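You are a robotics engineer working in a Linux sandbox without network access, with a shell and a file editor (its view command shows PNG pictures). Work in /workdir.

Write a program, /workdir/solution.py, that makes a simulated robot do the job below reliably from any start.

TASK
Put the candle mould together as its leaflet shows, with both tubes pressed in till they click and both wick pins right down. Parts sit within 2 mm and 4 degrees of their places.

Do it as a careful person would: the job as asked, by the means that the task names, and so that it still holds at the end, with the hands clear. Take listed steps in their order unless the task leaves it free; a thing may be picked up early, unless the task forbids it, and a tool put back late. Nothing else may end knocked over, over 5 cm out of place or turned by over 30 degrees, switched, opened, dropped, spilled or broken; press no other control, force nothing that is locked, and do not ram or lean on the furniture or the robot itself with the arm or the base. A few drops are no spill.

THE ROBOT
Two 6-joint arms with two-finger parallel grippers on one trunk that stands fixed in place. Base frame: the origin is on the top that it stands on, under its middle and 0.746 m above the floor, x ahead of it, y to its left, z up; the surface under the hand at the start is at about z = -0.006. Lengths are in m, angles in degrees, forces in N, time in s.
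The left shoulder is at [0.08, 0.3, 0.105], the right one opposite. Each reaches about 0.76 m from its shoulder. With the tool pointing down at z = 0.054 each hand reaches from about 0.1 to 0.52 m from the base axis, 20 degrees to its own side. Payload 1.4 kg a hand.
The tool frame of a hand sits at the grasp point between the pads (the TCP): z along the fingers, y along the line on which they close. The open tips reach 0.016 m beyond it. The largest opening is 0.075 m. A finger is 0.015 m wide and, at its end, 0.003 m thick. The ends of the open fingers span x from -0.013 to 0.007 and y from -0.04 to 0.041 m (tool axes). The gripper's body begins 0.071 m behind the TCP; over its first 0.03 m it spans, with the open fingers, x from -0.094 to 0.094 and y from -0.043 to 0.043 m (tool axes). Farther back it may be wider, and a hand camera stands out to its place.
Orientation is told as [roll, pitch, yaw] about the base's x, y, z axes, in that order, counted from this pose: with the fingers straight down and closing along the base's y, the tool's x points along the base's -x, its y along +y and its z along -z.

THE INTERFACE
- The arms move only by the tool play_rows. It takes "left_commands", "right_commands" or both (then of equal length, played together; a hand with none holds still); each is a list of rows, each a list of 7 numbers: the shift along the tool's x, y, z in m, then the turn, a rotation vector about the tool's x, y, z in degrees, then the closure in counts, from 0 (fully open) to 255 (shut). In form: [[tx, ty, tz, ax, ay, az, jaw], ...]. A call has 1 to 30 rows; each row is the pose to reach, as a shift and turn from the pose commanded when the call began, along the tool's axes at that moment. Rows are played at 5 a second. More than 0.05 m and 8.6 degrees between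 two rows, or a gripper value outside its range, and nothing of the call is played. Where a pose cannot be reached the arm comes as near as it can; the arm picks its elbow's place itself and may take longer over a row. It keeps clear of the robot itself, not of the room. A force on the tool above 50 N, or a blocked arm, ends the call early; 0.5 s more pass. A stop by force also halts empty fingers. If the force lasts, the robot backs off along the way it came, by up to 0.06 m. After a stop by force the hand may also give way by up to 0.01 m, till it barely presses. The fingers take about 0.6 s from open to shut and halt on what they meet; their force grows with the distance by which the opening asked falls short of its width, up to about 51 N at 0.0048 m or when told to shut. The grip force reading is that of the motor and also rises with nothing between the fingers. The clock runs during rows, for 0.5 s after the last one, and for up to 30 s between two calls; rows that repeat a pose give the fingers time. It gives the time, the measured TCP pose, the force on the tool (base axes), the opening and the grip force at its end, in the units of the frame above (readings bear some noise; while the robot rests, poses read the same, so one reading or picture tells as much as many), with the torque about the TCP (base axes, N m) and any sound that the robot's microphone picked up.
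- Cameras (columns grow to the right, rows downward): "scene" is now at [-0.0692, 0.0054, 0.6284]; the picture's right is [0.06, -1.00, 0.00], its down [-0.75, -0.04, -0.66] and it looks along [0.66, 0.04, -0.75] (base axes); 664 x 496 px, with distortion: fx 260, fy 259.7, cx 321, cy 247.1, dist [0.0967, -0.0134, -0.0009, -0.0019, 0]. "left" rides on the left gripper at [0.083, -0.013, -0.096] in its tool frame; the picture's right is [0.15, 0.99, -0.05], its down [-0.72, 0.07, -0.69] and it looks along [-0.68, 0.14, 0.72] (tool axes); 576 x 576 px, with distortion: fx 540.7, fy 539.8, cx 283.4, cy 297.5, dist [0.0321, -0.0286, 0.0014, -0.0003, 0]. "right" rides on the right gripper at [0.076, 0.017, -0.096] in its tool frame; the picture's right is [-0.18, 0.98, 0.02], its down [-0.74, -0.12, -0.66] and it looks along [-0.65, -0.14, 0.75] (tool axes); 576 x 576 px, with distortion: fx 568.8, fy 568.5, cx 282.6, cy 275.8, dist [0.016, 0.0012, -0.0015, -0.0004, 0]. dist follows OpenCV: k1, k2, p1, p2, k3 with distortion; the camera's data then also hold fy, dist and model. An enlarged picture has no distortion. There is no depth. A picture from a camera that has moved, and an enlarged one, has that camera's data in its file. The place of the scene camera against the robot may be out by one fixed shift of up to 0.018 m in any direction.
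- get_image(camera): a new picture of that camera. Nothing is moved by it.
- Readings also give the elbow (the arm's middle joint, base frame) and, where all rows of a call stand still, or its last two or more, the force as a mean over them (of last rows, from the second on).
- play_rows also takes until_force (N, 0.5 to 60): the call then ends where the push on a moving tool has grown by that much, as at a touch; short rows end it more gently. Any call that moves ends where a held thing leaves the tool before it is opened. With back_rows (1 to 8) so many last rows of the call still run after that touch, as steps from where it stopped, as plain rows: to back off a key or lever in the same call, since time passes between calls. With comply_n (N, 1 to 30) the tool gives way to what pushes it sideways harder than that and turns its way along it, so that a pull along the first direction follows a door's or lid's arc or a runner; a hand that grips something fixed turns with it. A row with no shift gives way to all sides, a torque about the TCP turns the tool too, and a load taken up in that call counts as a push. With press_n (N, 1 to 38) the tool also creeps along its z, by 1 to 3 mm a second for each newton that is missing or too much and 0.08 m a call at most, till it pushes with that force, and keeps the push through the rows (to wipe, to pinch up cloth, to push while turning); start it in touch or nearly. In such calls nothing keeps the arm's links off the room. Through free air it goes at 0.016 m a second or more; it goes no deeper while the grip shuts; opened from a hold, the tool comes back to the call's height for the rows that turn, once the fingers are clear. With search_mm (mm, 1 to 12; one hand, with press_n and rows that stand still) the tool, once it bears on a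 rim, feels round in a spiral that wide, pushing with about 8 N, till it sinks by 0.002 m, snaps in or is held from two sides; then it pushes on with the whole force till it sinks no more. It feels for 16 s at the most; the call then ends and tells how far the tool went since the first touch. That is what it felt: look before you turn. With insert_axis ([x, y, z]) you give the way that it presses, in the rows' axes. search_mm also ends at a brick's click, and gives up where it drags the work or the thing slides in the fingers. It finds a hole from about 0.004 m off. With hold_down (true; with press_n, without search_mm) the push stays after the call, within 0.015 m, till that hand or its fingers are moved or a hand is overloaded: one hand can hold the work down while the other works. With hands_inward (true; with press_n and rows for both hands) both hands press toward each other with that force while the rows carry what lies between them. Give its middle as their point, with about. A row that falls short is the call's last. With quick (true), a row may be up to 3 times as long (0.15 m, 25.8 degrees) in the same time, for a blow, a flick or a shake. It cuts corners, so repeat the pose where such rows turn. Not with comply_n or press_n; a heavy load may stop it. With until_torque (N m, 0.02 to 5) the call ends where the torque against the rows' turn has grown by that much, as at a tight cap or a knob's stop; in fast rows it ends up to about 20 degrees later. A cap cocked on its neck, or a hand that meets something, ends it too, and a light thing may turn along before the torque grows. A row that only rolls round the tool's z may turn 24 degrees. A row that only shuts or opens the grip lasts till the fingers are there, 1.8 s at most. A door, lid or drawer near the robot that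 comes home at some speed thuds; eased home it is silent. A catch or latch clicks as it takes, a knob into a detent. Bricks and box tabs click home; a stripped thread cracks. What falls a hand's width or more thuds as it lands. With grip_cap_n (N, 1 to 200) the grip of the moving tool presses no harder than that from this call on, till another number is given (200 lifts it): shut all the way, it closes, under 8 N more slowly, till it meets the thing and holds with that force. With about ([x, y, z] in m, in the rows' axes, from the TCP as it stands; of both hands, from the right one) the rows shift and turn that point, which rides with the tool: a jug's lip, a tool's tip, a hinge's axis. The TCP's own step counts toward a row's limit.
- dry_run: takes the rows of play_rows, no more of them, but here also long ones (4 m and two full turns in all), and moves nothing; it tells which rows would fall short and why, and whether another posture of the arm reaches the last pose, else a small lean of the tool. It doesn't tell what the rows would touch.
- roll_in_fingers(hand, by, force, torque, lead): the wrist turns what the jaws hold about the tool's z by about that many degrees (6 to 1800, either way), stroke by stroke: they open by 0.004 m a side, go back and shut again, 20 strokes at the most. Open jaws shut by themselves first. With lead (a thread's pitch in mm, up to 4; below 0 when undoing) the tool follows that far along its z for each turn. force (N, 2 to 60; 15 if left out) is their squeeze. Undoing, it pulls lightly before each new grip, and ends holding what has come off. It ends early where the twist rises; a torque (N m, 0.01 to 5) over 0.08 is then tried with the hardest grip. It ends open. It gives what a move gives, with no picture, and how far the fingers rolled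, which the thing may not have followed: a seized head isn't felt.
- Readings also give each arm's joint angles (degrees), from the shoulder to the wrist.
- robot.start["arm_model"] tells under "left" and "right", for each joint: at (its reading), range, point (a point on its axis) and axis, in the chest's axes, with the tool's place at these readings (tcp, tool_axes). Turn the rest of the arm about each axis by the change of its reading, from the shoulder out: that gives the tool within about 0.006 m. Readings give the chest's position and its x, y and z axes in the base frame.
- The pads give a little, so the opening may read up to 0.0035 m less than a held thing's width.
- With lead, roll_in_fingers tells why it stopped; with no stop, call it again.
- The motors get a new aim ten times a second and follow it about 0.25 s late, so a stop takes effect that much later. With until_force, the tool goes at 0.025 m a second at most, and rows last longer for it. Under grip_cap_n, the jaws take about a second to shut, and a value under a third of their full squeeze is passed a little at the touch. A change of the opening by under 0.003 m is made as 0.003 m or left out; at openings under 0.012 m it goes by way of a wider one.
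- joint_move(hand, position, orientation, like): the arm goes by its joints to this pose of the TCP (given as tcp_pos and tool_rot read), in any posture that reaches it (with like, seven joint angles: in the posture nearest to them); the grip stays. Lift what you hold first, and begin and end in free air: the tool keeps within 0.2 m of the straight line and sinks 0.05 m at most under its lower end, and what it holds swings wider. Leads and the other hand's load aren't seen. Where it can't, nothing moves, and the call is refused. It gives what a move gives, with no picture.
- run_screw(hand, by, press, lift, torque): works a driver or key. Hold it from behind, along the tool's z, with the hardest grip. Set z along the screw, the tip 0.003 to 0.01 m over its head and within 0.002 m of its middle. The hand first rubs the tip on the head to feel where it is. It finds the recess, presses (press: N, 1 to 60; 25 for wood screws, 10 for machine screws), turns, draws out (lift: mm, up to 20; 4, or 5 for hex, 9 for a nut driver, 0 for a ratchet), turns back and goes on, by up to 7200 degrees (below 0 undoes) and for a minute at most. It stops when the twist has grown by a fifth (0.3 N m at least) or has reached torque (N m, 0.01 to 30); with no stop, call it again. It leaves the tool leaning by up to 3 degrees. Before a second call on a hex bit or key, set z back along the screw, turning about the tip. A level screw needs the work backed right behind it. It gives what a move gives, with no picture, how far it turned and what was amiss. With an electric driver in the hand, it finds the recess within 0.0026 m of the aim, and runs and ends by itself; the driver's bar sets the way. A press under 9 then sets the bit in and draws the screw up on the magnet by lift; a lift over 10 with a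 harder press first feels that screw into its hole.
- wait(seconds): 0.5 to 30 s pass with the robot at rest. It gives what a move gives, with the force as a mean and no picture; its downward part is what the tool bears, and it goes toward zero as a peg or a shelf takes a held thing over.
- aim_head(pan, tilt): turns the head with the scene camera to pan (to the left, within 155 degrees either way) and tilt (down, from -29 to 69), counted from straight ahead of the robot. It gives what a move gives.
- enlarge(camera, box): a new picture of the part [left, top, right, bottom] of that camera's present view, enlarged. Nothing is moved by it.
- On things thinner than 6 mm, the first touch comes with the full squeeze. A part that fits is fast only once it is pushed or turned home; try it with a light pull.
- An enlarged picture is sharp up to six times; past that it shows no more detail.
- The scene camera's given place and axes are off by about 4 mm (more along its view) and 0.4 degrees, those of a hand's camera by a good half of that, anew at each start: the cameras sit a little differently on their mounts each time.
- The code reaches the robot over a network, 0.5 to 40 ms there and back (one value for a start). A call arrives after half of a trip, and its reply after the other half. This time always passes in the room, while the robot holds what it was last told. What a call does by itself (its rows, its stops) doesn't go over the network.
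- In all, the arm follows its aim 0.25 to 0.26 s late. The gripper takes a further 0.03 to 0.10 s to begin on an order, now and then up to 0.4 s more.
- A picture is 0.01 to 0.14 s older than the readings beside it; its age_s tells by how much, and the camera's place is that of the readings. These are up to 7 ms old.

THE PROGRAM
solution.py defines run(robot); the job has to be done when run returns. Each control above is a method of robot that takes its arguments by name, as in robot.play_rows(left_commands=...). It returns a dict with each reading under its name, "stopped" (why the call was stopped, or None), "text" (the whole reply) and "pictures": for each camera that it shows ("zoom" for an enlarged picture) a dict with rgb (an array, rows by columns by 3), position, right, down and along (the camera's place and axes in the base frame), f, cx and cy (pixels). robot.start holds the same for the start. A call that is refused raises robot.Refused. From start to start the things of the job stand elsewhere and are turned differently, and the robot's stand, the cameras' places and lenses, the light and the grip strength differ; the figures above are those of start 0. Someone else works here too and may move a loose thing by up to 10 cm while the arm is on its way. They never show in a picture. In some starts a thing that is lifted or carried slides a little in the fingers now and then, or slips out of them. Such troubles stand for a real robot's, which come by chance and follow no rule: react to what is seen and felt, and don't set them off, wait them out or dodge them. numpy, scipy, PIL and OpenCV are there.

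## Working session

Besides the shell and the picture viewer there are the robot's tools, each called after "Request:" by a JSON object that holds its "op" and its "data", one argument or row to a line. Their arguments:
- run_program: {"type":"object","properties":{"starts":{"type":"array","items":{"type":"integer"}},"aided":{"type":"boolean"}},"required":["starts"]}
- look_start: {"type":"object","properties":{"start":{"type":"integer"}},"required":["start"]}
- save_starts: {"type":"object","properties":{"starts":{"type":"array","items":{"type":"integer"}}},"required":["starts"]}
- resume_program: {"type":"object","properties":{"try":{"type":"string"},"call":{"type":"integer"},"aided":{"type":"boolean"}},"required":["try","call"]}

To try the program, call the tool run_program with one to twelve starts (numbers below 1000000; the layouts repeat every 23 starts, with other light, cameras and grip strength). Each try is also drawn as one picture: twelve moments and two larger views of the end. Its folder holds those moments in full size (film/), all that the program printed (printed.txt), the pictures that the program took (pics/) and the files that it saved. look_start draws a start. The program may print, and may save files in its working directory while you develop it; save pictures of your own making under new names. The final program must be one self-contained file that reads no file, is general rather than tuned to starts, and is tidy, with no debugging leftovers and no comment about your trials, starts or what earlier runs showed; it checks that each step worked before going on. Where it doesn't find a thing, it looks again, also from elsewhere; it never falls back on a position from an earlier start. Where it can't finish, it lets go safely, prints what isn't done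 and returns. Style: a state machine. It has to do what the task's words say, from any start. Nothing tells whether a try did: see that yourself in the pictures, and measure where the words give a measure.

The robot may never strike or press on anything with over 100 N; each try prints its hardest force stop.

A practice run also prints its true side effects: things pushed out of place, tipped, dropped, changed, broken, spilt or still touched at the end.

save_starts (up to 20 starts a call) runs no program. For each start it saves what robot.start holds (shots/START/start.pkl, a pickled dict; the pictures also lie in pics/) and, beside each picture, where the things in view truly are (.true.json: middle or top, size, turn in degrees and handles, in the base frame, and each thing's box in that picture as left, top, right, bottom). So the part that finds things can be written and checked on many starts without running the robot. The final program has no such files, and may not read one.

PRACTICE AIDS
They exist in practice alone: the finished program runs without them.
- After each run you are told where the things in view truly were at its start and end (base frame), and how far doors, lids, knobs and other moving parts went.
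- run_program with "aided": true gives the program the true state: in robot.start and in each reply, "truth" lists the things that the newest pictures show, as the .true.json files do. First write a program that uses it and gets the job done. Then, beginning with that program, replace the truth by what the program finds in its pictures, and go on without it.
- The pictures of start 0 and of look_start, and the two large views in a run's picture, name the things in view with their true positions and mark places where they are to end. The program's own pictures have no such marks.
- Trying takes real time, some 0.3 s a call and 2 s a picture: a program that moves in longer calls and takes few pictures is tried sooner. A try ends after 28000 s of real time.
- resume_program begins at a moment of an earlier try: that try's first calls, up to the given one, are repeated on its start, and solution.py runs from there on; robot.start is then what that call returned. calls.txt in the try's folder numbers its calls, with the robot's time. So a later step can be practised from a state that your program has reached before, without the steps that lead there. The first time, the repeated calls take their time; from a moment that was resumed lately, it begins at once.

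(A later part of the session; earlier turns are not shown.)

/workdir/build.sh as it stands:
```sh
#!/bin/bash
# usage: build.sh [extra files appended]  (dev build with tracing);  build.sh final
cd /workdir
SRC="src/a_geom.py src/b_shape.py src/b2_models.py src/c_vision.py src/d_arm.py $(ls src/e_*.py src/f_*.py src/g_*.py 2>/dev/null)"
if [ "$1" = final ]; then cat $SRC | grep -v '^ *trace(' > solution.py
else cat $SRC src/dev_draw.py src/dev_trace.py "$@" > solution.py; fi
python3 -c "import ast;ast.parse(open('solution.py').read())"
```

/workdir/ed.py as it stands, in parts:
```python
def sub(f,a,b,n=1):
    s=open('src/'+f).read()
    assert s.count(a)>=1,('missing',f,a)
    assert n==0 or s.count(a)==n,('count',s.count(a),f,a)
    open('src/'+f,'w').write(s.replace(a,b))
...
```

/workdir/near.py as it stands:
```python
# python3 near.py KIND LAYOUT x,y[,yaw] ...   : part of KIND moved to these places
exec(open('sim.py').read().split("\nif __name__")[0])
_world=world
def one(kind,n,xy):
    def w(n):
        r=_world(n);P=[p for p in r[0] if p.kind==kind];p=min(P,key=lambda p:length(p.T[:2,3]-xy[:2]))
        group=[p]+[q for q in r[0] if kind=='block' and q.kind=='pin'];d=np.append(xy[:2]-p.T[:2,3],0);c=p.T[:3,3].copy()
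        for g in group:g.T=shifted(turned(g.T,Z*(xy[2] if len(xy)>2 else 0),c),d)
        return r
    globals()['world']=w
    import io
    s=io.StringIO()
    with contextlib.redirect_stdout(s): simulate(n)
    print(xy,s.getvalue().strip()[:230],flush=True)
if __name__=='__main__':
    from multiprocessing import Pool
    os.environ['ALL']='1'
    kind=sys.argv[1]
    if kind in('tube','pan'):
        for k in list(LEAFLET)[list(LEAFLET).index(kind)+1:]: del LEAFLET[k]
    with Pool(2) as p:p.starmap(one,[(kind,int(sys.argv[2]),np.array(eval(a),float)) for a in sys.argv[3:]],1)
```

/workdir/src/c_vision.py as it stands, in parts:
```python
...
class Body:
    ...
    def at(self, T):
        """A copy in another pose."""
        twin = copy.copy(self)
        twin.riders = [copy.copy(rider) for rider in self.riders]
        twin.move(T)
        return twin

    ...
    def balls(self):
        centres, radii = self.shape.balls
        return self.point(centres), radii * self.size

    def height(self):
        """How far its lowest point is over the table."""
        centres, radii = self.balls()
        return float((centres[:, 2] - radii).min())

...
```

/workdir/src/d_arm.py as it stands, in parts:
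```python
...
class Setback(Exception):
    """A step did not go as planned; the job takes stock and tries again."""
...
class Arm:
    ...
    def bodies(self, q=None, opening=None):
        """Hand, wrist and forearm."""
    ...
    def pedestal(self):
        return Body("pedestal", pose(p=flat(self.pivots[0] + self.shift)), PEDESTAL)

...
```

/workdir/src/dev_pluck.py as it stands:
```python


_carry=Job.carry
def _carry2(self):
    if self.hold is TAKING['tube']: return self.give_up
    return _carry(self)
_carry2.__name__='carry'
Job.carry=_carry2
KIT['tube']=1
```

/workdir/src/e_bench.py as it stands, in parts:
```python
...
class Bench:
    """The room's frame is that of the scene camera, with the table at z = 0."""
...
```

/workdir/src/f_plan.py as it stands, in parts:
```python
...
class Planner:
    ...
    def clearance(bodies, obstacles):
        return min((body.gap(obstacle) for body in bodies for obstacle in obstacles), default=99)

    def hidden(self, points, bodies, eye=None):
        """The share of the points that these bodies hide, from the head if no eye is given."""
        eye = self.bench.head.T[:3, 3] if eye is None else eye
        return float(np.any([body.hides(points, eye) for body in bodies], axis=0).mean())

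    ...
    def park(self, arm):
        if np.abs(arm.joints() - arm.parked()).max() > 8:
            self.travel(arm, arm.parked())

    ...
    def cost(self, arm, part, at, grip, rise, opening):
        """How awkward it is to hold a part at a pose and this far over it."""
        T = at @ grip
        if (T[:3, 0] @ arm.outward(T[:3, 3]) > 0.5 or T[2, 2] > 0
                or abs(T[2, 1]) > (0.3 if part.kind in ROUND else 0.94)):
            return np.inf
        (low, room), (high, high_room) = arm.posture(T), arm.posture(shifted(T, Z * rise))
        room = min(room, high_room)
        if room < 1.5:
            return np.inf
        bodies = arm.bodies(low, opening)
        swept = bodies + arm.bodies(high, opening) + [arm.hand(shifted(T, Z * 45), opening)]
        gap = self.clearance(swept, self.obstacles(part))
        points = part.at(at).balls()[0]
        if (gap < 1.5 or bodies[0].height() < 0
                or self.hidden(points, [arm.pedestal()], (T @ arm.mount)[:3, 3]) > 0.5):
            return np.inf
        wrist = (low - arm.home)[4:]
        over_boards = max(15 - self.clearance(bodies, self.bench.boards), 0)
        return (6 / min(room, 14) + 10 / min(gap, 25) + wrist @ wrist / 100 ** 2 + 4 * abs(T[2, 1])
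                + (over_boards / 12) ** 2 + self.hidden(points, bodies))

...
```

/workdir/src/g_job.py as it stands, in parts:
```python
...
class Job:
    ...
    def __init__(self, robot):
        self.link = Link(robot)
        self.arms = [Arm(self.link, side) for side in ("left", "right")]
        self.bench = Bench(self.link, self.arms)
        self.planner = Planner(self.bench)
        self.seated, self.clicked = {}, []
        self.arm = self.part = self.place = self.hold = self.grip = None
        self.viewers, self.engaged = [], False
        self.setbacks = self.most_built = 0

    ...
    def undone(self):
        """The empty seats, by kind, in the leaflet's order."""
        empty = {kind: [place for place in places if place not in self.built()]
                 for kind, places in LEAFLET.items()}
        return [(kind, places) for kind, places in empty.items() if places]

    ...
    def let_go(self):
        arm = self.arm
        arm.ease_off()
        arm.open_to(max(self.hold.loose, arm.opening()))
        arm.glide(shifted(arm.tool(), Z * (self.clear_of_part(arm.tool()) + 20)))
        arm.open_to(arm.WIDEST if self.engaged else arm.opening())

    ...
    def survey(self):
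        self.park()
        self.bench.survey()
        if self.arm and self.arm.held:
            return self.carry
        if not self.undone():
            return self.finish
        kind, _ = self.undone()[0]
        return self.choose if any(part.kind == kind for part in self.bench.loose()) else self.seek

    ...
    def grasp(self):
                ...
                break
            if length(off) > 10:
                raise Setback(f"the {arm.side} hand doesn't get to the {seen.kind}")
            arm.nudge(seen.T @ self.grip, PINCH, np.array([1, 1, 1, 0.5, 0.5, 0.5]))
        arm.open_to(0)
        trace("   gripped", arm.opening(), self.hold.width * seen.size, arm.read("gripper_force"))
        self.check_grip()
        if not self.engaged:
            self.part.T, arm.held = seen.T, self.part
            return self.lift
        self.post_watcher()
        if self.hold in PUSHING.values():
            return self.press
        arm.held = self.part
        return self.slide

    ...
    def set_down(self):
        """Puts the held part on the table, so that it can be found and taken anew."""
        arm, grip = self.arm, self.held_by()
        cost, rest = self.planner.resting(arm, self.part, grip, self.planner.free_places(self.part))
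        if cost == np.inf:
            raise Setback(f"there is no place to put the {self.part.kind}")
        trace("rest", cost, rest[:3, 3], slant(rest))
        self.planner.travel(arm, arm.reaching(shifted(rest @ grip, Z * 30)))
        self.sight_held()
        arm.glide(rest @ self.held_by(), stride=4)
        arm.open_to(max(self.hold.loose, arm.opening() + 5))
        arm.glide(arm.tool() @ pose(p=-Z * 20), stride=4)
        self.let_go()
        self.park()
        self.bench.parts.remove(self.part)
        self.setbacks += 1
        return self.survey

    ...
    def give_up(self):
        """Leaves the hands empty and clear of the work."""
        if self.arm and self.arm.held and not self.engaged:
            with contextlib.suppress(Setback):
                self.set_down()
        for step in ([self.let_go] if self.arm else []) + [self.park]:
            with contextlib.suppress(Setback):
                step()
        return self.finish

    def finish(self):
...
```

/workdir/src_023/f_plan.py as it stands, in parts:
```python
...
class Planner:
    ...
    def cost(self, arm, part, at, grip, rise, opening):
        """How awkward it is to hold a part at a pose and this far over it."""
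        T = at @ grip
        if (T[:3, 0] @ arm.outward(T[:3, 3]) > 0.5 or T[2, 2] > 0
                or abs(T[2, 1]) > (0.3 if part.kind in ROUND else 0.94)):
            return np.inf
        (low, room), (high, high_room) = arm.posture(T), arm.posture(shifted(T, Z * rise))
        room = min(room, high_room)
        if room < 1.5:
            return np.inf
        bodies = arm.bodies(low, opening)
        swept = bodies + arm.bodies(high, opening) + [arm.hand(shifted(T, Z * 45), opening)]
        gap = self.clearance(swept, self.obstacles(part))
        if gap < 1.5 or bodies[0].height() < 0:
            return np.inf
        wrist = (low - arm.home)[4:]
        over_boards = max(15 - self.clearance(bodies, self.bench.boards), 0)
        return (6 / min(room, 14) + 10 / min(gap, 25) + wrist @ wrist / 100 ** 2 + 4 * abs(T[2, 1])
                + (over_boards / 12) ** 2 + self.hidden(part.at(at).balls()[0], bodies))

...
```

View /workdir/runs/026_start214/film.png

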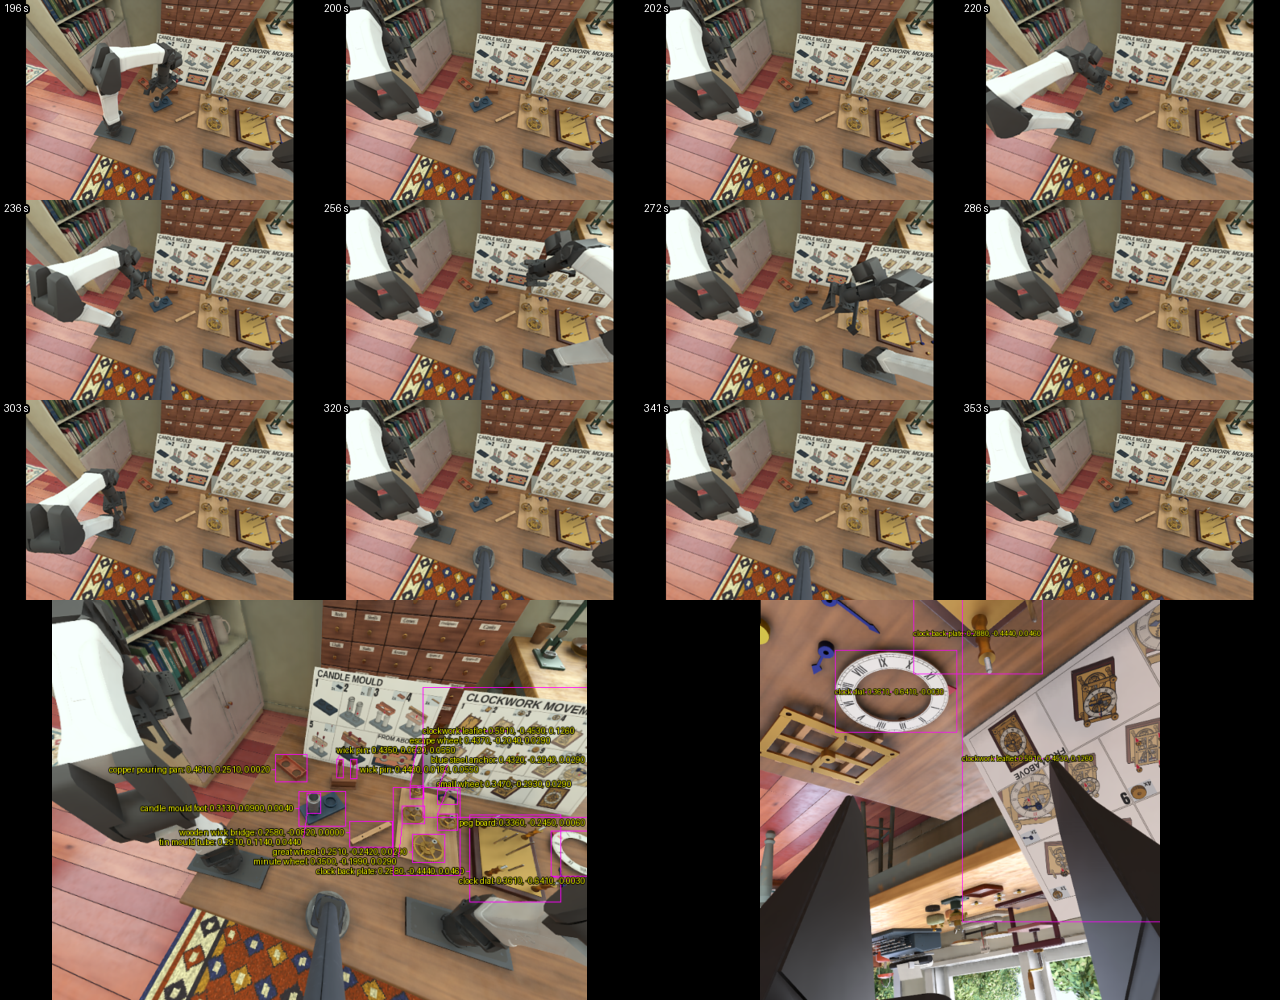

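```bash
cd /workdir && cat src/e_bench.py
```

```text
# --------------------------------------------------------------------------
# The bench: what stands where
# --------------------------------------------------------------------------

KIT = {"foot": 1, "tube": 2, "block": 1, "pan": 1, "bridge": 1, "pin": 2}
TABLE = ((80, -230), (560, 430))          # the stretch that the hands can work on
SEEN, CLEAR = 0.52, 0.66                  # the support of a part that is there: least, and usual

# Leeways
ON_TABLE = ((5, 5, 0.05), (0.02, 0.02, 4))
STANDING_PIN = ((5, 5, 1), (3, 3, 0.02))
FALLEN = ((5, 5, 2), (2, 2, 4))

# Parts that have fallen over: on their sides, and the bridge also on its back.
LYING = {"tube": [pose(turn(Y * 87.7), (-45, 0, 18))],
         "pin": [pose(turn(Y * 86.8), (-80, 0, 1.6))],
         "bridge": [pose(turn(X * 90), (0, 12, 8)), pose(turn(X * 180), Z * BRIDGE_TOP)]}


def rests(kind, size, fallen=False):
    """The ways in which a part may stand, or lie, at the origin."""
    if fallen:
        poses = [pose(turn(Z * yaw)) @ T for T in LYING[kind] for yaw in range(0, 360, 3)]
    elif kind == "pin":
        leans = itertools.product((-4, -2, 0, 2, 4), (-2, 2), (0,))
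        poses = [pose(turn(lean), Z * 5.5) for lean in leans]
    else:
        poses = [pose(turn(Z * yaw)) for yaw in range(0, 180, 180 if kind == "tube" else 3)]
    return [Body(kind, scaled(T, size), SHAPES[kind], size) for T in poses]


def lies(part):
    return slant(part.T) > 45


def against_paper(view, grid):
    """The picture's tones at these points, less the tone of the paper behind the work."""
    behind = sample(view.tone, view.project(level_grid((600, -300, 0), (1000, 400), 8)))
    palest = behind.min(2) >= np.percentile(behind.min(2), 80)
    return sample(view.tone, view.project(grid)) - np.median(behind[palest], axis=0)


def straight_runs(points):
    """The long straight stretches among points that are sorted by y: for each, a pose with its
    y axis along the stretch, and half its length."""
    while len(points):
        runs = []
        for yaw in np.arange(-30, 30, 0.5):
            depths = points @ heading(yaw)
            lined_up = np.abs(depths[:, None] - depths) < 4
            line = points[lined_up[lined_up.sum(1).argmax()]]
            runs += [(yaw, run) for run in
                     np.split(line, np.flatnonzero(np.diff(line[:, 1]) > 90) + 1)]
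        yaw, run = max(runs, key=lambda option: len(option[1]))
        if len(run) < 30:
            return
        yield pose(turn(Z * yaw), run.mean(0)), length(run[-1] - run[0]) / 2
        points = points[(points[:, 1] < run[0, 1]) | (points[:, 1] > run[-1, 1])]


def leaflets_in(view):
    """The leaflets that stand on the table: large and white, with a straight lower edge, which
    goes on wherever paper shows just behind it."""
    grid = level_grid((380, -700, 0), (1000, 600), 3)
    tone = against_paper(view, grid)
    white = ((tone.min(2) > -0.25) & (np.ptp(tone, axis=2) < 0.12)).astype(np.uint8)
    _, labels, stats, _ = cv2.connectedComponentsWithStats(
        cv2.morphologyEx(white, cv2.MORPH_CLOSE, np.ones((5, 5))))
    paper = (labels > 0) & (stats[labels, cv2.CC_STAT_AREA] > 1500)
    front = grid[paper.argmax(0), np.arange(paper.shape[1])][paper[:120].any(0)]
    for T, half in sorted(straight_runs(front), key=lambda edge: inverse(edge[0])[0, 3]):
        behind, along, _ = apply(inverse(T), front).T
        own = (behind > -5) & (behind < 50) & (np.abs(along) < half + 200)
        if own.any():
            front, along = front[~own], along[own]
            yield Body("leaflet", T @ pose(p=Y * (along.min() + along.max()) / 2),
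                       leaflet_shape(np.ptp(along) + 10))


def boards_in(view):
    """Large patches of wood that is paler than the table: boards with other work on them."""
    low, cell = np.array([110, -420, 20]), 4
    tone = against_paper(view, level_grid(low, (550, 100), cell))
    pale = (tone[..., 1] > np.percentile(tone[..., 1], 30) + 0.13) & (np.ptp(tone, axis=2) > 0.14)
    patches = cv2.morphologyEx(cv2.medianBlur(pale.astype(np.uint8), 15), cv2.MORPH_CLOSE,
                               np.ones((9, 9))).T.copy()
    for contour in cv2.findContours(patches, cv2.RETR_EXTERNAL, cv2.CHAIN_APPROX_SIMPLE)[0]:
        middle, sides, angle = cv2.minAreaRect(contour)
        half = np.append(sides, 0) * cell / 2
        if half[:2].min() > 50:
            T = pose(turn(Z * angle), flat(low) + cell * np.append(middle, 0))
            yield Body("board", T, block_of(-half, half + Z * 65))


class Bench:
    """The room's frame is that of the scene camera, with the table at z = 0."""

    def __init__(self, link, arms):
        self.link, self.arms = link, arms
        self.head, self.aims = None, itertools.cycle([(15, 56), (0, 50), (25, 62)])
        self.parts, self.leaflets, self.boards = [], [], []
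        self.spots = []         # places where parts have stood, so that there is room for one
        self.doubted = []       # parts that the head took to be there, but no hand could take

    def of(self, kind):
        return [part for part in self.parts if part.kind == kind]

    @property
    def foot(self):
        return self.of("foot")[0]

    def loose(self):
        return [part for part in self.parts if part not in self.foot.whole()]

    def missing(self):
        return [kind for kind, count in KIT.items() for _ in range(count - len(self.of(kind)))]

    def things(self):
        """All that may hide something."""
        return self.parts + [body for arm in self.arms for body in (*arm.bodies(), arm.pedestal())]

    def view(self, points=None, margin=0.0):
        return self.link.view("scene", self.head, np.eye(4), points, margin)

    def overview(self, known=()):
        (x0, y0), (x1, y1) = TABLE
        corners = np.array([(x0 + 20, y0, 0), (x0 + 50, y1 + 20, 0), (x1, y0, 130), (x1, y1, 90)])
        return Search(self.view(corners), known, *TABLE)

    def rescale(self, factor, cameras=()):
        """Stretches all that the scene camera has seen, which its pictures can't tell apart."""
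        under = flat(self.head.T[:3, 3])
        for body in [self.head, *self.parts, *self.leaflets, *self.boards, *cameras]:
            body.T = shifted(body.T, (factor - 1) * (body.T[:3, 3] - under))
            body.size *= factor

    # Finding things

    def first_look(self):
        """Aims the head, and finds leaflets, boards, the foot and the kit's size."""
        pan, tilt = next(self.aims)
        self.link.call("aim_head", pan=pan, tilt=tilt)
        picture = self.link.call("get_image", camera="scene")["pictures"]["scene"]
        self.head = Body("head", shifted(camera_pose(picture), Z * 5))
        view = View(picture, self.head, np.eye(4))
        self.leaflets, self.boards = list(leaflets_in(view)), list(boards_in(view))
        feet = [foot for size in (0.92, 0.96, 1.0, 1.04, 1.08) for foot in rests("foot", size)]
        for foot in itertools.islice(self.overview().best(feet), 4):
            view = self.view(foot.corners(), 15)
            if Fit([(view, foot)], {foot: ((9, 9, 15), ON_TABLE[1])}).acquire(6, 2, 0.03) > SEEN:
                eye = self.head.T[:3, 3]
                stretch = eye[2] / (eye[2] - foot.T[2, 3])
                foot.T = pose(foot.T[:3, :3], eye + stretch * (foot.T[:3, 3] - eye))
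                foot.size *= stretch
                self.parts = [foot]
                return
        raise Setback("the mould's foot isn't in sight")

    def confirm(self, part, view=None):
        """Looks closely for a part near its supposed place, and corrects the place. Gives the
        fit, or None if the part isn't there."""
        bodies, before = part.whole(), part.T
        view = view or self.view(np.vstack([body.corners() for body in bodies]), 15)
        replaced = self.foot.whole() if part.kind == "foot" else bodies
        others = [body for body in self.things() if body not in replaced]
        leeway = FALLEN if lies(part) else STANDING_PIN if part.kind == "pin" else ON_TABLE
        fit = Fit([(view, body) for body in bodies], {part: leeway}, bodies + others)
        supports = [fit.acquire(6, 3)]
        if part.riders:
            supports = [max(*supports, fit.support[view, part] - 0.08)]
        else:
            outline = Outline(view, part, others, halo=2).search(4)
            supports += [outline.support()] + [1.3 * outline.least_support()] * lies(part)
        trace("confirm", part.kind, min(supports), part.T[:3, 3], slant(part.T), np.array(supports), np.array(list(fit.support.values())), list(fit.count.values()), views=[view], bodies=bodies, others=fit.others)
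        if min(supports) > SEEN:
            return fit
        part.move(before)
        return None

    def screened(self, part):
        """Whether most of a part is hidden from the head."""
        points, eye = part.balls()[0], self.head.T[:3, 3]
        hidden = [body.hides(points, eye) for body in self.things() if body is not part]
        return np.any(hidden, axis=0).mean() > 0.7

    def vacant(self, part):
        """Whether nothing known takes up the part's place; only pins may stand in their block."""
        return all(length(part.middle() - other.middle()) > 8
                   and part.gap(other) > (-6 if lies(part) or other in self.leaflets else -1)
                   for other in self.parts + self.leaflets + self.boards * lies(part)
                   if {part.kind, other.kind} != {"pin", "block"} or lies(part))

    def doubt(self, part):
        self.parts.remove(part)
        self.doubted.append(part)

    def find(self, kind, search, by_hand=False):
        """Adds a part of this kind, if the search shows one that isn't known yet."""
        def credible(part):
            doubts = sum(other.kind == kind and length(other.middle() - part.middle()) < 20
                         for other in self.doubted)
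            return self.vacant(part) and (by_hand or doubts < 2 and not self.screened(part))

        best, found = 0, None
        for fallen in (False, True)[:1 + (kind in LYING)]:
            likely = filter(credible, search.best(rests(kind, self.foot.size, fallen)))
            for part in itertools.islice(likely, 0 if best > CLEAR else 5 if fallen else 10):
                view = search.view if by_hand else self.view(part.corners(), 15)
                fits = {part: self.confirm(part, view)}
                if not (fits[part] and credible(part)):
                    continue
                if kind == "bridge":
                    rolled = part.at(turned(part.T, part.T[:3, 0] * 180, part.middle()))
                    fits[rolled] = self.confirm(rolled, view)
                for option, fit in fits.items():
                    if fit and fit.support[view, option] > best + 0.05:
                        best, found = fit.support[view, option], option
                break
        if found:
            self.parts.append(found)
            self.spots.append(flat(found.middle()))
        return bool(found)

    def find_mould(self):
        """Finds the foot again, and forgets the parts that are no longer on it."""
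        foot = self.foot
        fit = self.confirm(foot)
        if not fit:
            turns = [foot.at(rest.T) for rest in rests("foot", foot.size)]
            likely = itertools.islice(self.overview().best(turns), 4)
            foot.move(next(filter(self.confirm, likely), foot).T)
            fit = self.confirm(foot)
        if not fit:
            raise Setback("the mould isn't in sight")
        for view, part in fit.pairs[1:]:
            alone = Fit([(view, part)], {part: (1.5, 1)}, fit.others)
            if part in fit.absent() and alone.refine((2.5, 2)) < SEEN:
                foot.riders.remove(part)
            alone.place(alone.priors)

    def survey(self):
        """Checks that all is where it was, and searches for what isn't."""
        self.find_mould()
        for part in self.loose():
            held = any(part is arm.held for arm in self.arms)
            if not (held or self.screened(part) or self.confirm(part)):
                self.parts.remove(part)
        if self.missing():
            search = self.overview(self.parts)
            for kind in self.missing():
                self.find(kind, search)

    def glance(self):
        """Checks in one picture that nothing in plain view has been moved."""
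        parts = [part for part in self.parts if not any(part is arm.held for arm in self.arms)]
        view, others = self.view(np.vstack([part.corners() for part in parts]), 5), self.things()
        for part in set(parts) - set(self.foot.riders):
            fit = Fit([(view, part)], {part: ON_TABLE}, others)
            fit.refine((2,))
            fit.place(fit.priors)
            trace("      glance", part.kind, *fit.support.values(), *fit.count.values())
            if fit.absent():
                raise Setback(f"the {part.kind} isn't where it was")

    # Calibration

    def calibrate(self, sightings):
        """Learns each arm's offsets and shift, and the true size of things, from sightings:
        (arm, joint readings, view from its hand)."""
        views = [view for _, _, view in sightings]
        close_ups = [(self.view(part.corners(), 15), part) for part in self.parts]
        leeways = {part: STANDING_PIN if part.kind == "pin" else ON_TABLE for part in self.parts}
        leeways.update({view.carrier: (6, 3) for view in views})
        leeways[self.head] = ((0.01, 0.01, 5), (0.4, 0.4, 0.001))
        fit = Fit(close_ups + list(itertools.product(views, self.parts)), leeways, self.parts)
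        fit.refine()
        trace("bundle", np.mean(list(fit.support.values())), fit.drift()[-6:], views=views, bodies=self.parts, others=self.parts)
        cameras = [Body("camera", view.camera()) for view in views]
        weights = 1 / np.array([1, 1, 1, 0.25, 0.25, 0.25])
        priors = 1 / np.array(2 * [1, 1, 1, 3, 3, 3, 10, 10, 6] + [0.02])
        for tolerance in (1000, 10, 5, 3, 3, 3):
            known = np.concatenate([[*arm.offsets, *(arm.shift - Z * 5)] for arm in self.arms])
            A, b = [np.diag(priors)], [-priors * np.append(known, 0)]
            for (arm, q, _), camera in zip(sightings, cameras):
                seen, model = camera.T @ inverse(arm.mount), arm.tool(q)
                J, i = np.zeros((6, 19)), 9 * self.arms.index(arm)
                J[:, i:i + 9] = np.hstack([arm.forward(q + arm.offsets)[1], np.eye(6, 3)])
                J[:3, 18] = flat(self.head.T[:3, 3]) - camera.T[:3, 3]
                error = weights * [*(seen - model)[:3, 3], *turn_of(seen @ inverse(model))]
                trust = 1 / np.hypot(1, (length(error) / tolerance) ** 2)
                A.append(trust * weights[:, None] * J)
                b.append(trust * error)
                trace("   residual", length(error)) if tolerance == 3 else 0
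            step = np.linalg.lstsq(np.vstack(A), np.concatenate(b), rcond=None)[0]
            for arm, change in zip(self.arms, step[:18].reshape(2, 9)):
                arm.offsets, arm.shift = arm.offsets + change[:6], arm.shift + change[6:]
            self.rescale(1 + step[18], cameras)
        trace("calibrated", self.foot.size, [(arm.offsets, arm.shift) for arm in self.arms], "rms", np.sqrt(np.mean(np.square(b[1:]), 0)) / weights)

    # Measuring at the mould

    def track(self, part, viewers, reach, twist):
        """Measures the mould and a part at it, which may be off by reach mm and twist degrees,
        in pictures from the head and from these arms. Tells whether the part is seen."""
        mould = [body for body in self.foot.whole() if body is not part]
        others = self.things()
        points = np.vstack([body.corners() for body in mould + [part]])
        views, leeways = [self.view(points, 8)], {self.foot: ON_TABLE}
        pairs = [(views[0], body) for body in mould]
        fit = Fit(pairs, leeways, others)
        if (fit.acquire(8, 3) if reach else fit.refine()) < SEEN - 0.1:
            fit.place(fit.priors)
            raise Setback("the mould isn't where it was")
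        for arm in viewers:
            view = arm.view(points, 8)
            fit = Fit([(view, body) for body in mould], {view.carrier: (2, 0.6)}, others)
            support = fit.acquire(8, 1, 0.015, 1 + bool(reach))
            trace("      register", arm.side, support, sum(fit.count.values()), fit.drift())
            if support > SEEN - 0.1 and sum(fit.count.values()) > 80:
                pairs = pairs + fit.pairs
            elif arm.held and len(viewers) == 1:
                fit.place(fit.priors)
            else:
                continue
            views.append(view)
            leeways[view.carrier] = (2, 0.6)
        fit = Fit([(view, part) for view in views], {part: (4, twist)}, others)
        support = fit.acquire(reach, twist) if reach else fit.refine()
        trace("track", part.kind, support, np.array(list(fit.support.values())), list(fit.count.values()), views=views, bodies=mould + [part], others=others)
        if support < SEEN - 0.1 or len(views) < 2:
            fit.place(fit.priors)
            return False
        leeways.update({body: (0.8, 0.5) for body in mould if body.kind not in ("foot", "tube")})
        Fit(pairs + fit.pairs, {**leeways, part: (2, twist / 2)}, others).refine((2.5, 2))
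        return True
```

```bash
cd /workdir && python3 dev.py 026_start214 034 047 052 && echo done
```

```text
done
```

View /workdir/v/a.jpg

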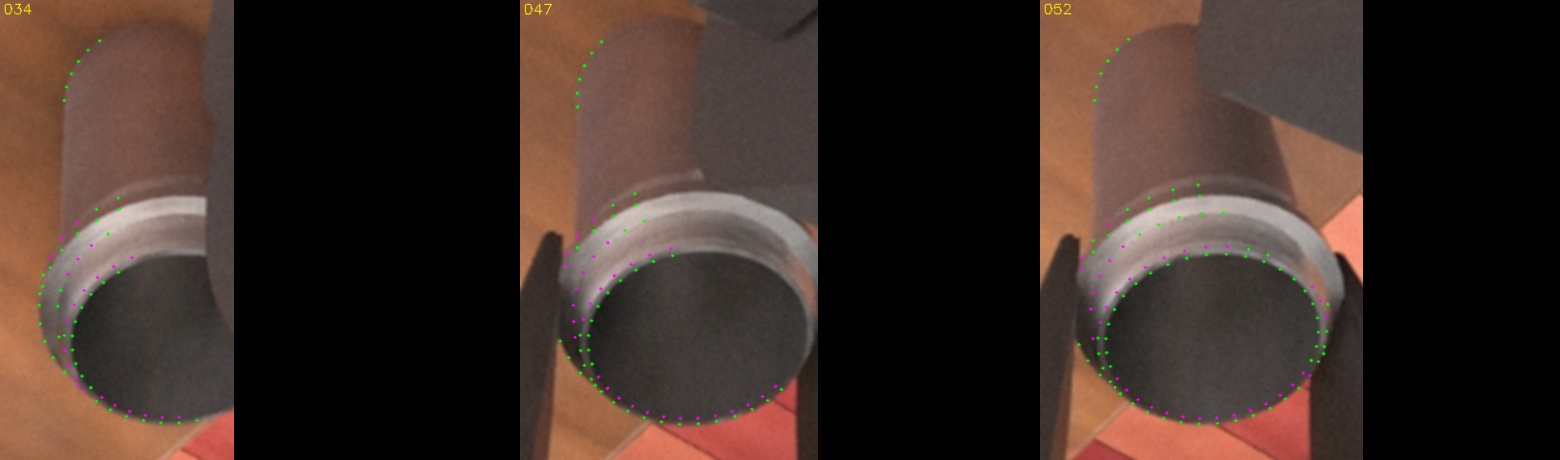

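```bash
cd /workdir && python3 - <<'EOF'
from ed import *
sub('f_plan.py','''        points = part.at(at).balls()[0]
        if (gap < 1.5 or bodies[0].height() < 0
                or self.hidden(points, [arm.pedestal()], (T @ arm.mount)[:3, 3]) > 0.5):
            return np.inf
        wrist = (low - arm.home)[4:]
        over_boards = max(15 - self.clearance(bodies, self.bench.boards), 0)
''','''        if gap < 1.5 or bodies[0].height() < 0:
            return np.inf
        wrist, points = (low - arm.home)[4:], part.at(at).balls()[0]
        over_boards = max(15 - self.clearance(bodies, self.bench.boards), 0)
        blinded = self.hidden(points, [arm.pedestal()], (T @ arm.mount)[:3, 3])
''')
sub('f_plan.py','self.hidden(points, bodies))','self.hidden(points, bodies) + 25 * blinded)')
sub('g_job.py','''        self.arm = self.part = self.place = self.hold = self.grip = None
''','''        self.arm = self.part = self.place = self.hold = self.grip = self.taken_at = None
''')
sub('g_job.py','''            self.part.T, arm.held = seen.T, self.part
''','''            self.part.T, self.taken_at, arm.held = seen.T, seen.T, self.part
''')
sub('g_job.py','''        """Puts the held part on the table, so that it can be found and taken anew."""
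''','''        """Puts the held part on a free place, or else back, to be found and taken anew."""
''')
sub('g_job.py','''        if cost == np.inf:
            raise Setback(f"there is no place to put the {self.part.kind}")
''','''        rest = rest if cost < np.inf else self.taken_at
''')
sub('g_job.py','''        """Leaves the hands empty and clear of the work."""
        if self.arm and self.arm.held and not self.engaged:
            with contextlib.suppress(Setback):
                self.set_down()
        for step in ([self.let_go] if self.arm else []) + [self.park]:
            with contextlib.suppress(Setback):
                step()
        return self.finish
''','''        """Leaves the hands empty and clear of the work, but drops nothing from a height."""
        def aloft(height):
            return self.arm.held and not self.engaged and self.part.height() > height

        for _ in range(3):
            with contextlib.suppress(Setback):
                if self.arm and aloft(3):
                    self.set_down()
        with contextlib.suppress(Setback):
            if self.arm and not aloft(40):
                self.let_go()
        with contextlib.suppress(Setback):
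            self.park()
        return self.finish
''')
sub('g_job.py','''        if not self.undone():
            print("The candle''','''        if self.arm and self.arm.held:
            print(f"The {self.arm.side} hand found no safe way to put the {self.part.kind} down.")
        if not self.undone():
            print("The candle''')
EOF
./build.sh; OMP_NUM_THREADS=1 timeout 560 python3 near.py tube 7 145,301 140,320 135,270 130,250 160,300 175,310; ./build.sh src/dev_pluck.py src/dev_resume.py
```

```text
[145. 301.] 7 0  ok 12s 455  tuL c2.0 t0 tuL c5.2 t0
[140. 320.] 7 0  ok 17s 607  tuL c2.0 t0 tu_L c5.3 t0 [rest 0] tuL c2.3 t8
[135. 270.] 7 0  ok 12s 456  tuL c2.0 t0 tuL c10.5 t0
[130. 250.] 7 0  ok 12s 455  tuL c2.0 t0 tuL c6.3 t0
[160. 300.] 7 0  ok 13s 464  tuL c2.0 t0 tuL c3.5 t0
[175. 310.] 7 0  ok 13s 470  tuL c2.0 t0 tuL c2.9 t8
```

Request:
{"op": "resume_program", "data": {
  "try": "023_start214",
  "call": 131
}}

```text
start 214: the program ran to its end; ended at 315 s after 78 calls; force stops 0; side effects: mould tube is still touched; picture: runs/027_start214/film.png
truly, at the start (base frame, m): candle mould foot middle [0.313, 0.09, 0.004], turned -47.0 degrees; copper pouring pan middle [0.461, 0.251, 0.002], turned -121.0 degrees; wooden wick bridge middle [0.258, -0.082, 0.0], turned -48.0 degrees; wick pin middle [0.435, 0.062, 0.055], turned -77.0 degrees; wick pin middle [0.448, 0.018, 0.055], turned -77.0 degrees; tin mould tube middle [0.428, 0.157, 0.03], turned -106.0 degrees; tin mould tube middle [0.231, 0.294, 0.03], turned -96.0 degrees; blue steel anchor middle [0.432, -0.294, 0.029], turned -92.0 degrees; small wheel middle [0.347, -0.293, 0.029], turned -92.0 degrees; escape wheel middle [0.437, -0.204, 0.029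], turned -92.0 degrees; minute wheel middle [0.35, -0.199, 0.029], turned -92.0 degrees; peg board middle [0.336, -0.245, 0.006], turned -92.0 degrees; great wheel middle [0.251, -0.242, 0.029], turned -92.0 degrees; clock back plate middle [0.288, -0.444, 0.046], turned -95.0 degrees; clockwork leaflet middle [0.591, -0.453, 0.126], turned -91.0 degrees; wick pin block middle [0.44, 0.041, 0.011], turned 13.0 degrees
truly, at the end (base frame, m): candle mould foot middle [0.313, 0.09, 0.004], turned -47.0 degrees; copper pouring pan middle [0.461, 0.251, 0.002], turned -121.0 degrees; wooden wick bridge middle [0.258, -0.082, 0.0], turned -48.0 degrees; wick pin middle [0.435, 0.062, 0.055], turned -77.0 degrees; wick pin middle [0.448, 0.018, 0.055], turned -77.0 degrees; tin mould tube middle [0.291, 0.114, 0.044], turned -110.0 degrees; tin mould tube middle [0.266, 0.466, 0.235], turned -83.0 degrees; clock back plate middle [0.288, -0.444, 0.046], turned -95.0 degrees; small wheel middle [0.347, -0.293, 0.029], turned -92.0 degrees; great wheel middle [0.251, -0.242, 0.029], turned -92.0 degrees; blue steel anchor middle [0.432, -0.294, 0.029], turned -92.0 degrees; peg board middle [0.336, -0.245, 0.006], turned -92.0 degrees; clock dial middle [0.361, -0.641, -0.003], turned -44.0 degrees; minute wheel middle [0.35, -0.199, 0.029], turned -92.0 degrees; escape wheel middle [0.437, -0.204, 0.029], turned -92.0 degrees; clockwork leaflet middle [0.591, -0.453, 0.126], turned -91.0 degrees
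True
Setback in choose: no tube can be taken
Setback in lift: the left hand doesn't see the tube
Not done: 2 of 2 tube seats still to fill.
Not done: 1 of 1 pan seats still to fill.
Not done: 1 of 1 bridge seats still to fill.
Not done: 2 of 2 pin seats still to fill.
The left hand found no safe way to put the tube down.
```

```bash
cd /workdir && n=$(grep -n "== choose" runs/027_start214/trace.txt | head -1 | cut -d: -f1); tail -n +$n runs/027_start214/trace.txt | cut -c1-200 | grep -v "confirm" | head -60; grep calibrated runs/027_start214/trace.txt; cat src/dev_trace.py
```

```text
  47   82 == choose
  47   85 SETBACK no tube can be taken
  47   85 == survey
  55   92 == choose
  55   96 chosen tube left 13.27 0.00 [34.00 0 14.00] [ 0.87  0.5  72.22]
  55   96 == approach
  56   99 travel left 1 -0.02 [125.08 4.00] [ -8.39 -35.21 131.66  80.87  92.42  17.91]
  57  100       arrived [-0.35 -0.82 -0.36  0.55  0.02  0.12] [ 0.3   0.32  0.56 -0.44  0.18  0.18] [-0.2   0.   -0.08  0.01  0.    0.  ]
  57  100 == grasp
  58  101 sight 0.59 0 [4.08 0.69] <032>
  60  102 sight 0.54 0 [0.70 0.33] <033>
  62  104 sight 0.52 0 [0.54 0.25] <034>
  62  104    off [ 0.23 -0.66  1.21] [0.19 0.39 0.3 ]
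  63  105    gripped 38.50 39.92 52.1
  63  105 == lift
  65  108 sight 0.51 0 [1.48 1.07] <035>
  65  108 sight 0.38 -14 [15.58 11.47] <036>
  65  108 sight 0.39 14 [14.29 15.32] <037>
  65  108 sight 0.31 -28 [35.51 28.80] <038>
  65  108 sight 0.30 28 [29.91 23.71] <039>
  65  108 SETBACK the left hand doesn't see the tube
  65  108 == recover
  68  112 sight 0.56 0 [0.58 0.75] <040>
  68  112 sight 0.41 -14 [14.37 12.11] <041>
  68  112 sight 0.38 14 [11.90 14.45] <042>
  68  112 sight 0.39 -28 [35.36 28.54] <043>
  68  113 sight 0.26 28 [34.81 26.59] <044>
  68  113 == survey
  68  113 travel left 1 -0.01 [-0.04 121.50] [-39.11 -15.82  86.    77.14  92.42  -3.29]
  69  116       arrived [-0.16 -0.03  0.05  0.16 -0.21 -0.15] [ 0.01  0.53 -0.33 -0.35  0.14 -0.15] [0. 0. 0. 0. 0. 0.]
  75  120 == carry
  75  120 == give_up
  75  121 rest inf [138.94 306.32  -0.06] 0.71
  75  122 rest inf [138.94 306.32  -0.06] 0.71
  75  123 rest inf [138.94 306.32  -0.06] 0.71
  75  124 == finish
  75  124 FINAL
  40   78 calibrated 0.96 [[[-0.88  0.14 -0.48  3.02 -2.42  3.29] [4.77 8.39 2.99]] [[-0.13  0.12  0.13  2.72  1.29 -0.84] [2.99 6.28 5.56]]] rms [0.33 0.62 0.94 0.18 0.19 0.07]


import pickle, time
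np.set_printoptions(precision=2, suppress=True, linewidth=200, legacy='1.25')
_N=[0,time.time(),None]
def _fmt(a):
    if isinstance(a,(float,np.floating)): return '%.2f'%a
    if isinstance(a,(list,tuple)): return '['+' '.join(_fmt(x) for x in a)+']'
    return str(a)
def trace(*args,views=(),bodies=(),others=()):
    tag=''
    if views:
        _N[0]+=1; tag=' <%03d>'%_N[0]
        pickle.dump((_N[0],[(v.n,_pack(v.carrier),v.mount) for v in views],[_pack(b) for b in bodies],[_pack(b) for b in others if b not in bodies]),open('states.pkl','ab'))
        0 and sheet([draw(v,bodies,others) for v in views],'t%03d.jpg'%_N[0],min(3,len(views)),640,560)
    open('trace.txt','a').write('%4d %4.0f '%(_N[2].n if _N[2] else 0,time.time()-_N[1])+' '.join(_fmt(a) for a in args)+tag+'\n')
_call=Link.call
def _traced(self,control,**k):
    _N[2]=self; self.n=getattr(self,'n',0)+1
    r=_call(self,control,**k)
    if r.get('truth'): self.truth=r['truth']
    if control in('get_image','enlarge'): self.pics=getattr(self,'pics',0)+1
    if r.get('stopped') or r.get('heard'): trace('  !!',control,r.get('stopped'),'heard:',r.get('heard'))
    open('texts.txt','a').write('#%d %s %s\n%s\n'%(self.n,control,{a:b for a,b in k.items() if 'commands' not in a},r['text']))
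    if control not in('get_image','enlarge'): pickle.dump((self.n,control,k,{a:b for a,b in r.items() if a not in('pictures','text','truth')}),open('log.pkl','ab'))
    return r
Link.call=_traced

def _pack(b): return (b.kind,b.T,b.size,getattr(b.shape,'key',None))
_view=Link.view
def _numbered(self,*a,**k):
    v=_view(self,*a,**k); v.n=self.pics; return v
Link.view=_numbered
_hand=hand_shape
def hand_shape(o,c):
    s=_hand(o,c); s.key=(o,tuple(c)); return s
```

```bash
cd /workdir && cat >> src/dev_pluck.py <<'EOF'
_init=Bench.__init__
def _init2(self,*a):
    _init(self,*a); self.spots+=[np.array([428.,157,0]),np.array([231.,294,0])]
Bench.__init__=_init2
EOF
./build.sh src/dev_pluck.py src/dev_resume.py
```

```text
(no output)
```

Request:
{"op": "resume_program", "data": {
  "try": "023_start214",
  "call": 131
}}

```text
start 214: the program ran to its end; ended at 378 s after 113 calls; force stops 0; side effects: none; picture: runs/028_start214/film.png
truly, at the start (base frame, m): candle mould foot middle [0.313, 0.09, 0.004], turned -47.0 degrees; copper pouring pan middle [0.461, 0.251, 0.002], turned -121.0 degrees; wooden wick bridge middle [0.258, -0.082, 0.0], turned -48.0 degrees; wick pin middle [0.435, 0.062, 0.055], turned -77.0 degrees; wick pin middle [0.448, 0.018, 0.055], turned -77.0 degrees; tin mould tube middle [0.428, 0.157, 0.03], turned -106.0 degrees; tin mould tube middle [0.231, 0.294, 0.03], turned -96.0 degrees; blue steel anchor middle [0.432, -0.294, 0.029], turned -92.0 degrees; small wheel middle [0.347, -0.293, 0.029], turned -92.0 degrees; escape wheel middle [0.437, -0.204, 0.029], turned -92.0 degrees; minute wheel middle [0.35, -0.199, 0.029], turned -92.0 degrees; peg board middle [0.336, -0.245, 0.006], turned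 -92.0 degrees; great wheel middle [0.251, -0.242, 0.029], turned -92.0 degrees; clock back plate middle [0.288, -0.444, 0.046], turned -95.0 degrees; clockwork leaflet middle [0.591, -0.453, 0.126], turned -91.0 degrees; wick pin block middle [0.44, 0.041, 0.011], turned 13.0 degrees
truly, at the end (base frame, m): candle mould foot middle [0.313, 0.09, 0.004], turned -47.0 degrees; copper pouring pan middle [0.461, 0.251, 0.002], turned -121.0 degrees; wooden wick bridge middle [0.258, -0.082, 0.0], turned -48.0 degrees; wick pin middle [0.435, 0.062, 0.055], turned -77.0 degrees; wick pin middle [0.448, 0.018, 0.055], turned -77.0 degrees; tin mould tube middle [0.291, 0.114, 0.044], turned -110.0 degrees; tin mould tube middle [0.238, 0.289, 0.03], turned -5.0 degrees; clock back plate middle [0.288, -0.444, 0.046], turned -95.0 degrees; small wheel middle [0.347, -0.293, 0.029], turned -92.0 degrees; great wheel middle [0.251, -0.242, 0.029], turned -92.0 degrees; blue steel anchor middle [0.432, -0.294, 0.029], turned -92.0 degrees; peg board middle [0.336, -0.245, 0.006], turned -92.0 degrees; clock dial middle [0.361, -0.641, -0.003], turned -44.0 degrees; minute wheel middle [0.35, -0.199, 0.029], turned -92.0 degrees; escape wheel middle [0.437, -0.204, 0.029], turned -92.0 degrees; clockwork leaflet middle [0.591, -0.453, 0.126], turned -91.0 degrees
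True
Not done: 2 of 2 tube seats still to fill.
Not done: 1 of 1 pan seats still to fill.
Not done: 1 of 1 bridge seats still to fill.
Not done: 2 of 2 pin seats still to fill.
```

```bash
cd /workdir && n=$(grep -n "== choose" runs/028_start214/trace.txt | head -1 | cut -d: -f1); tail -n +$n runs/028_start214/trace.txt | cut -c1-160 | grep -v "confirm\|glance\|arrived\|nudge" | head -60
```

```text
  47   87 == choose
  47   91 chosen tube_ left 4.44 0.00 [-34.00 0 14.00] [14.84 -1.   87.07]
  47   91 == approach
  48   93 travel left 1 -0.05 [125.18 18.69] [ 27.32 -38.04 132.75  82.55  92.39 -62.94]
  50   97 == grasp
  51   97 sight 0.78 0 [2.86 0.42] <025>
  53   99 sight 0.78 0 [0.43 0.13] <026>
  55  100 sight 0.78 0 [0.78 0.27] <027>
  55  100    off [-0.65 -0.78  2.48] [ 0.23 -0.31 -0.2 ]
  57  102 sight 0.77 0 [0.48 0.13] <028>
  57  102    off [-0.41 -1.2   1.36] [ 0.32 -0.35  0.16]
  59  103 sight 0.80 0 [0.53 0.12] <029>
  59  103    off [-0.98 -0.65 -0.58] [-0.74 -0.74  0.17]
  60  104    gripped 3.70 3.06 51.9
  60  104 == lift
  62  107 sight 0.81 0 [3.37 3.59] <030>
  63  108 == carry
  63  108 == set_down
  63  109 rest 1.89 [231. 294.   0.] 0.00
  63  109 travel left 3 0.00 [-0.64 30.00] [  2.64 -14.5  120.21  71.29  94.84   0.11]
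  65  117 sight 0.68 0 [0.40 1.33] <031>
  72  125 travel left 1 -0.04 [31.71 121.65] [-39.2  -15.9   85.92  77.24  92.38  -3.35]
  74  127 == survey
  82  132 == choose
  82  136 chosen tube left 1.73 0.00 [34.00 0 14.00] [ 1.    0.   72.23]
  82  136 == approach
  83  138 travel left 1 -0.03 [123.14 24.50] [  5.3  -12.78 118.69  71.35  92.38   0.85]
  84  140 == grasp
  85  141 sight 0.70 0 [3.51 0.66] <039>
  87  142 sight 0.67 0 [0.34 0.53] <040>
  89  144 sight 0.62 0 [0.37 0.13] <041>
  89  144    off [ 0.76 -0.47  1.99] [0.19 0.58 0.16]
  91  145 sight 0.62 0 [0.66 0.51] <042>
  91  145    off [ 0.12 -0.57 -0.4 ] [ 0.19 -0.26  0.43]
  92  146    gripped 38.50 39.92 52.1
  92  146 == lift
  94  149 sight 0.61 0 [0.96 0.63] <043>
  94  149 sight 0.42 -14 [15.34 12.96] <044>
  94  149 sight 0.36 14 [15.69 15.76] <045>
  94  149 sight 0.42 -28 [35.54 27.48] <046>
  94  149 sight 0.22 28 [35.28 25.01] <047>
  95  150 == carry
  95  150 == give_up
  95  151 rest 1.64 [231. 294.   0.] 0.00
  95  151 travel left 1 -0.05 [24.26 30.00] [  4.84 -12.32 122.16  68.29  92.59   1.16]
  97  154 sight 0.61 0 [0.22 0.13] <048>
  97  154 sight 0.42 -14 [15.72 13.27] <049>
  97  154 sight 0.41 14 [10.38 8.53] <050>
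  97  154 sight 0.41 -28 [34.46 26.62] <051>
  97  154 sight 0.27 28 [32.60 22.89] <052>
 104  163 travel left 1 -0.03 [23.47 121.65] [-39.2  -15.9   85.92  77.24  92.38  -3.35]
 110  168 == finish
 110  168 FINAL
```

```bash
cd /workdir && ./build.sh final && python3 lint.py; wc solution.py; ./build.sh && OMP_NUM_THREADS=1 timeout 570 python3 sim.py 0 17 2>&1 | cut -c1-200
```

```text
blank 28 def unit(v):
blank 113 def box_solid(low, high, round
blank 334 class Body:
blank 747 class Setback(Exception):
unused def on_level
False 2198
  2197  12192 101790 solution.py
1 0  ok 44s 1410 
0 0  ok 51s 1459 
3 0  ok 46s 1461 
2 0  ok 60s 1444 
4 0  ok 47s 1480 
5 0  ok 53s 1486 
6 0  ok 48s 1471 
7 0  ok 45s 1375 
8 0  ok 46s 1413 
9 0  ok 47s 1415 
10 0  ok 45s 1467 
11 0  ok 47s 1448 
12 0  ok 53s 1453 
13 0  ok 53s 1428 
14 0  ok 58s 1417 
15 0  ok 52s 1470 
16 0  ok 47s 1410 
17 0  ok 47s 1426 
```

```bash
cd /workdir && OMP_NUM_THREADS=1 timeout 570 python3 sim.py 18 22 2>&1 | cut -c1-200; cat src/a_geom.py | head -40
```

```text
18 0  ok 43s 1446 
19 0  ok 46s 1399 
20 0  ok 50s 1447 
21 0  ok 51s 1404 {'minute wheel': (14, 'grasp:bridge')}
22 0  ok 44s 1418 
"""Puts the candle mould together: two tubes, the pan, the bridge and two wick pins.

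The parts are found by fitting models of their edges to the cameras' pictures. The arms are
calibrated against those parts, and each part is steered into its seat by sight: the head, the
working hand and the free hand all watch it. The state machine is the class Job, at the end.
"""

import collections
import contextlib
import copy
import functools
import itertools

import cv2
import numpy as np
from scipy.spatial import ConvexHull
from scipy.spatial.transform import Rotation

X, Y, Z = np.eye(3)
FINGERS_DOWN = np.diag([-1.0, 1.0, -1.0])
LOOKING_AHEAD = np.column_stack([Y, Z, X])      # of a hand's camera, which hangs upside down


# --------------------------------------------------------------------------
# Poses: 4 x 4 matrices, in millimetres; angles in degrees
# --------------------------------------------------------------------------

def unit(v):
    v = np.asarray(v, float)
    return v / (np.linalg.norm(v, axis=-1, keepdims=True) + 1e-12)


def length(v):
    return float(np.linalg.norm(v))


def turn(vector):
    """The rotation matrix of a rotation vector."""
    return cv2.Rodrigues(np.radians(np.asarray(vector, float)))[0]
```

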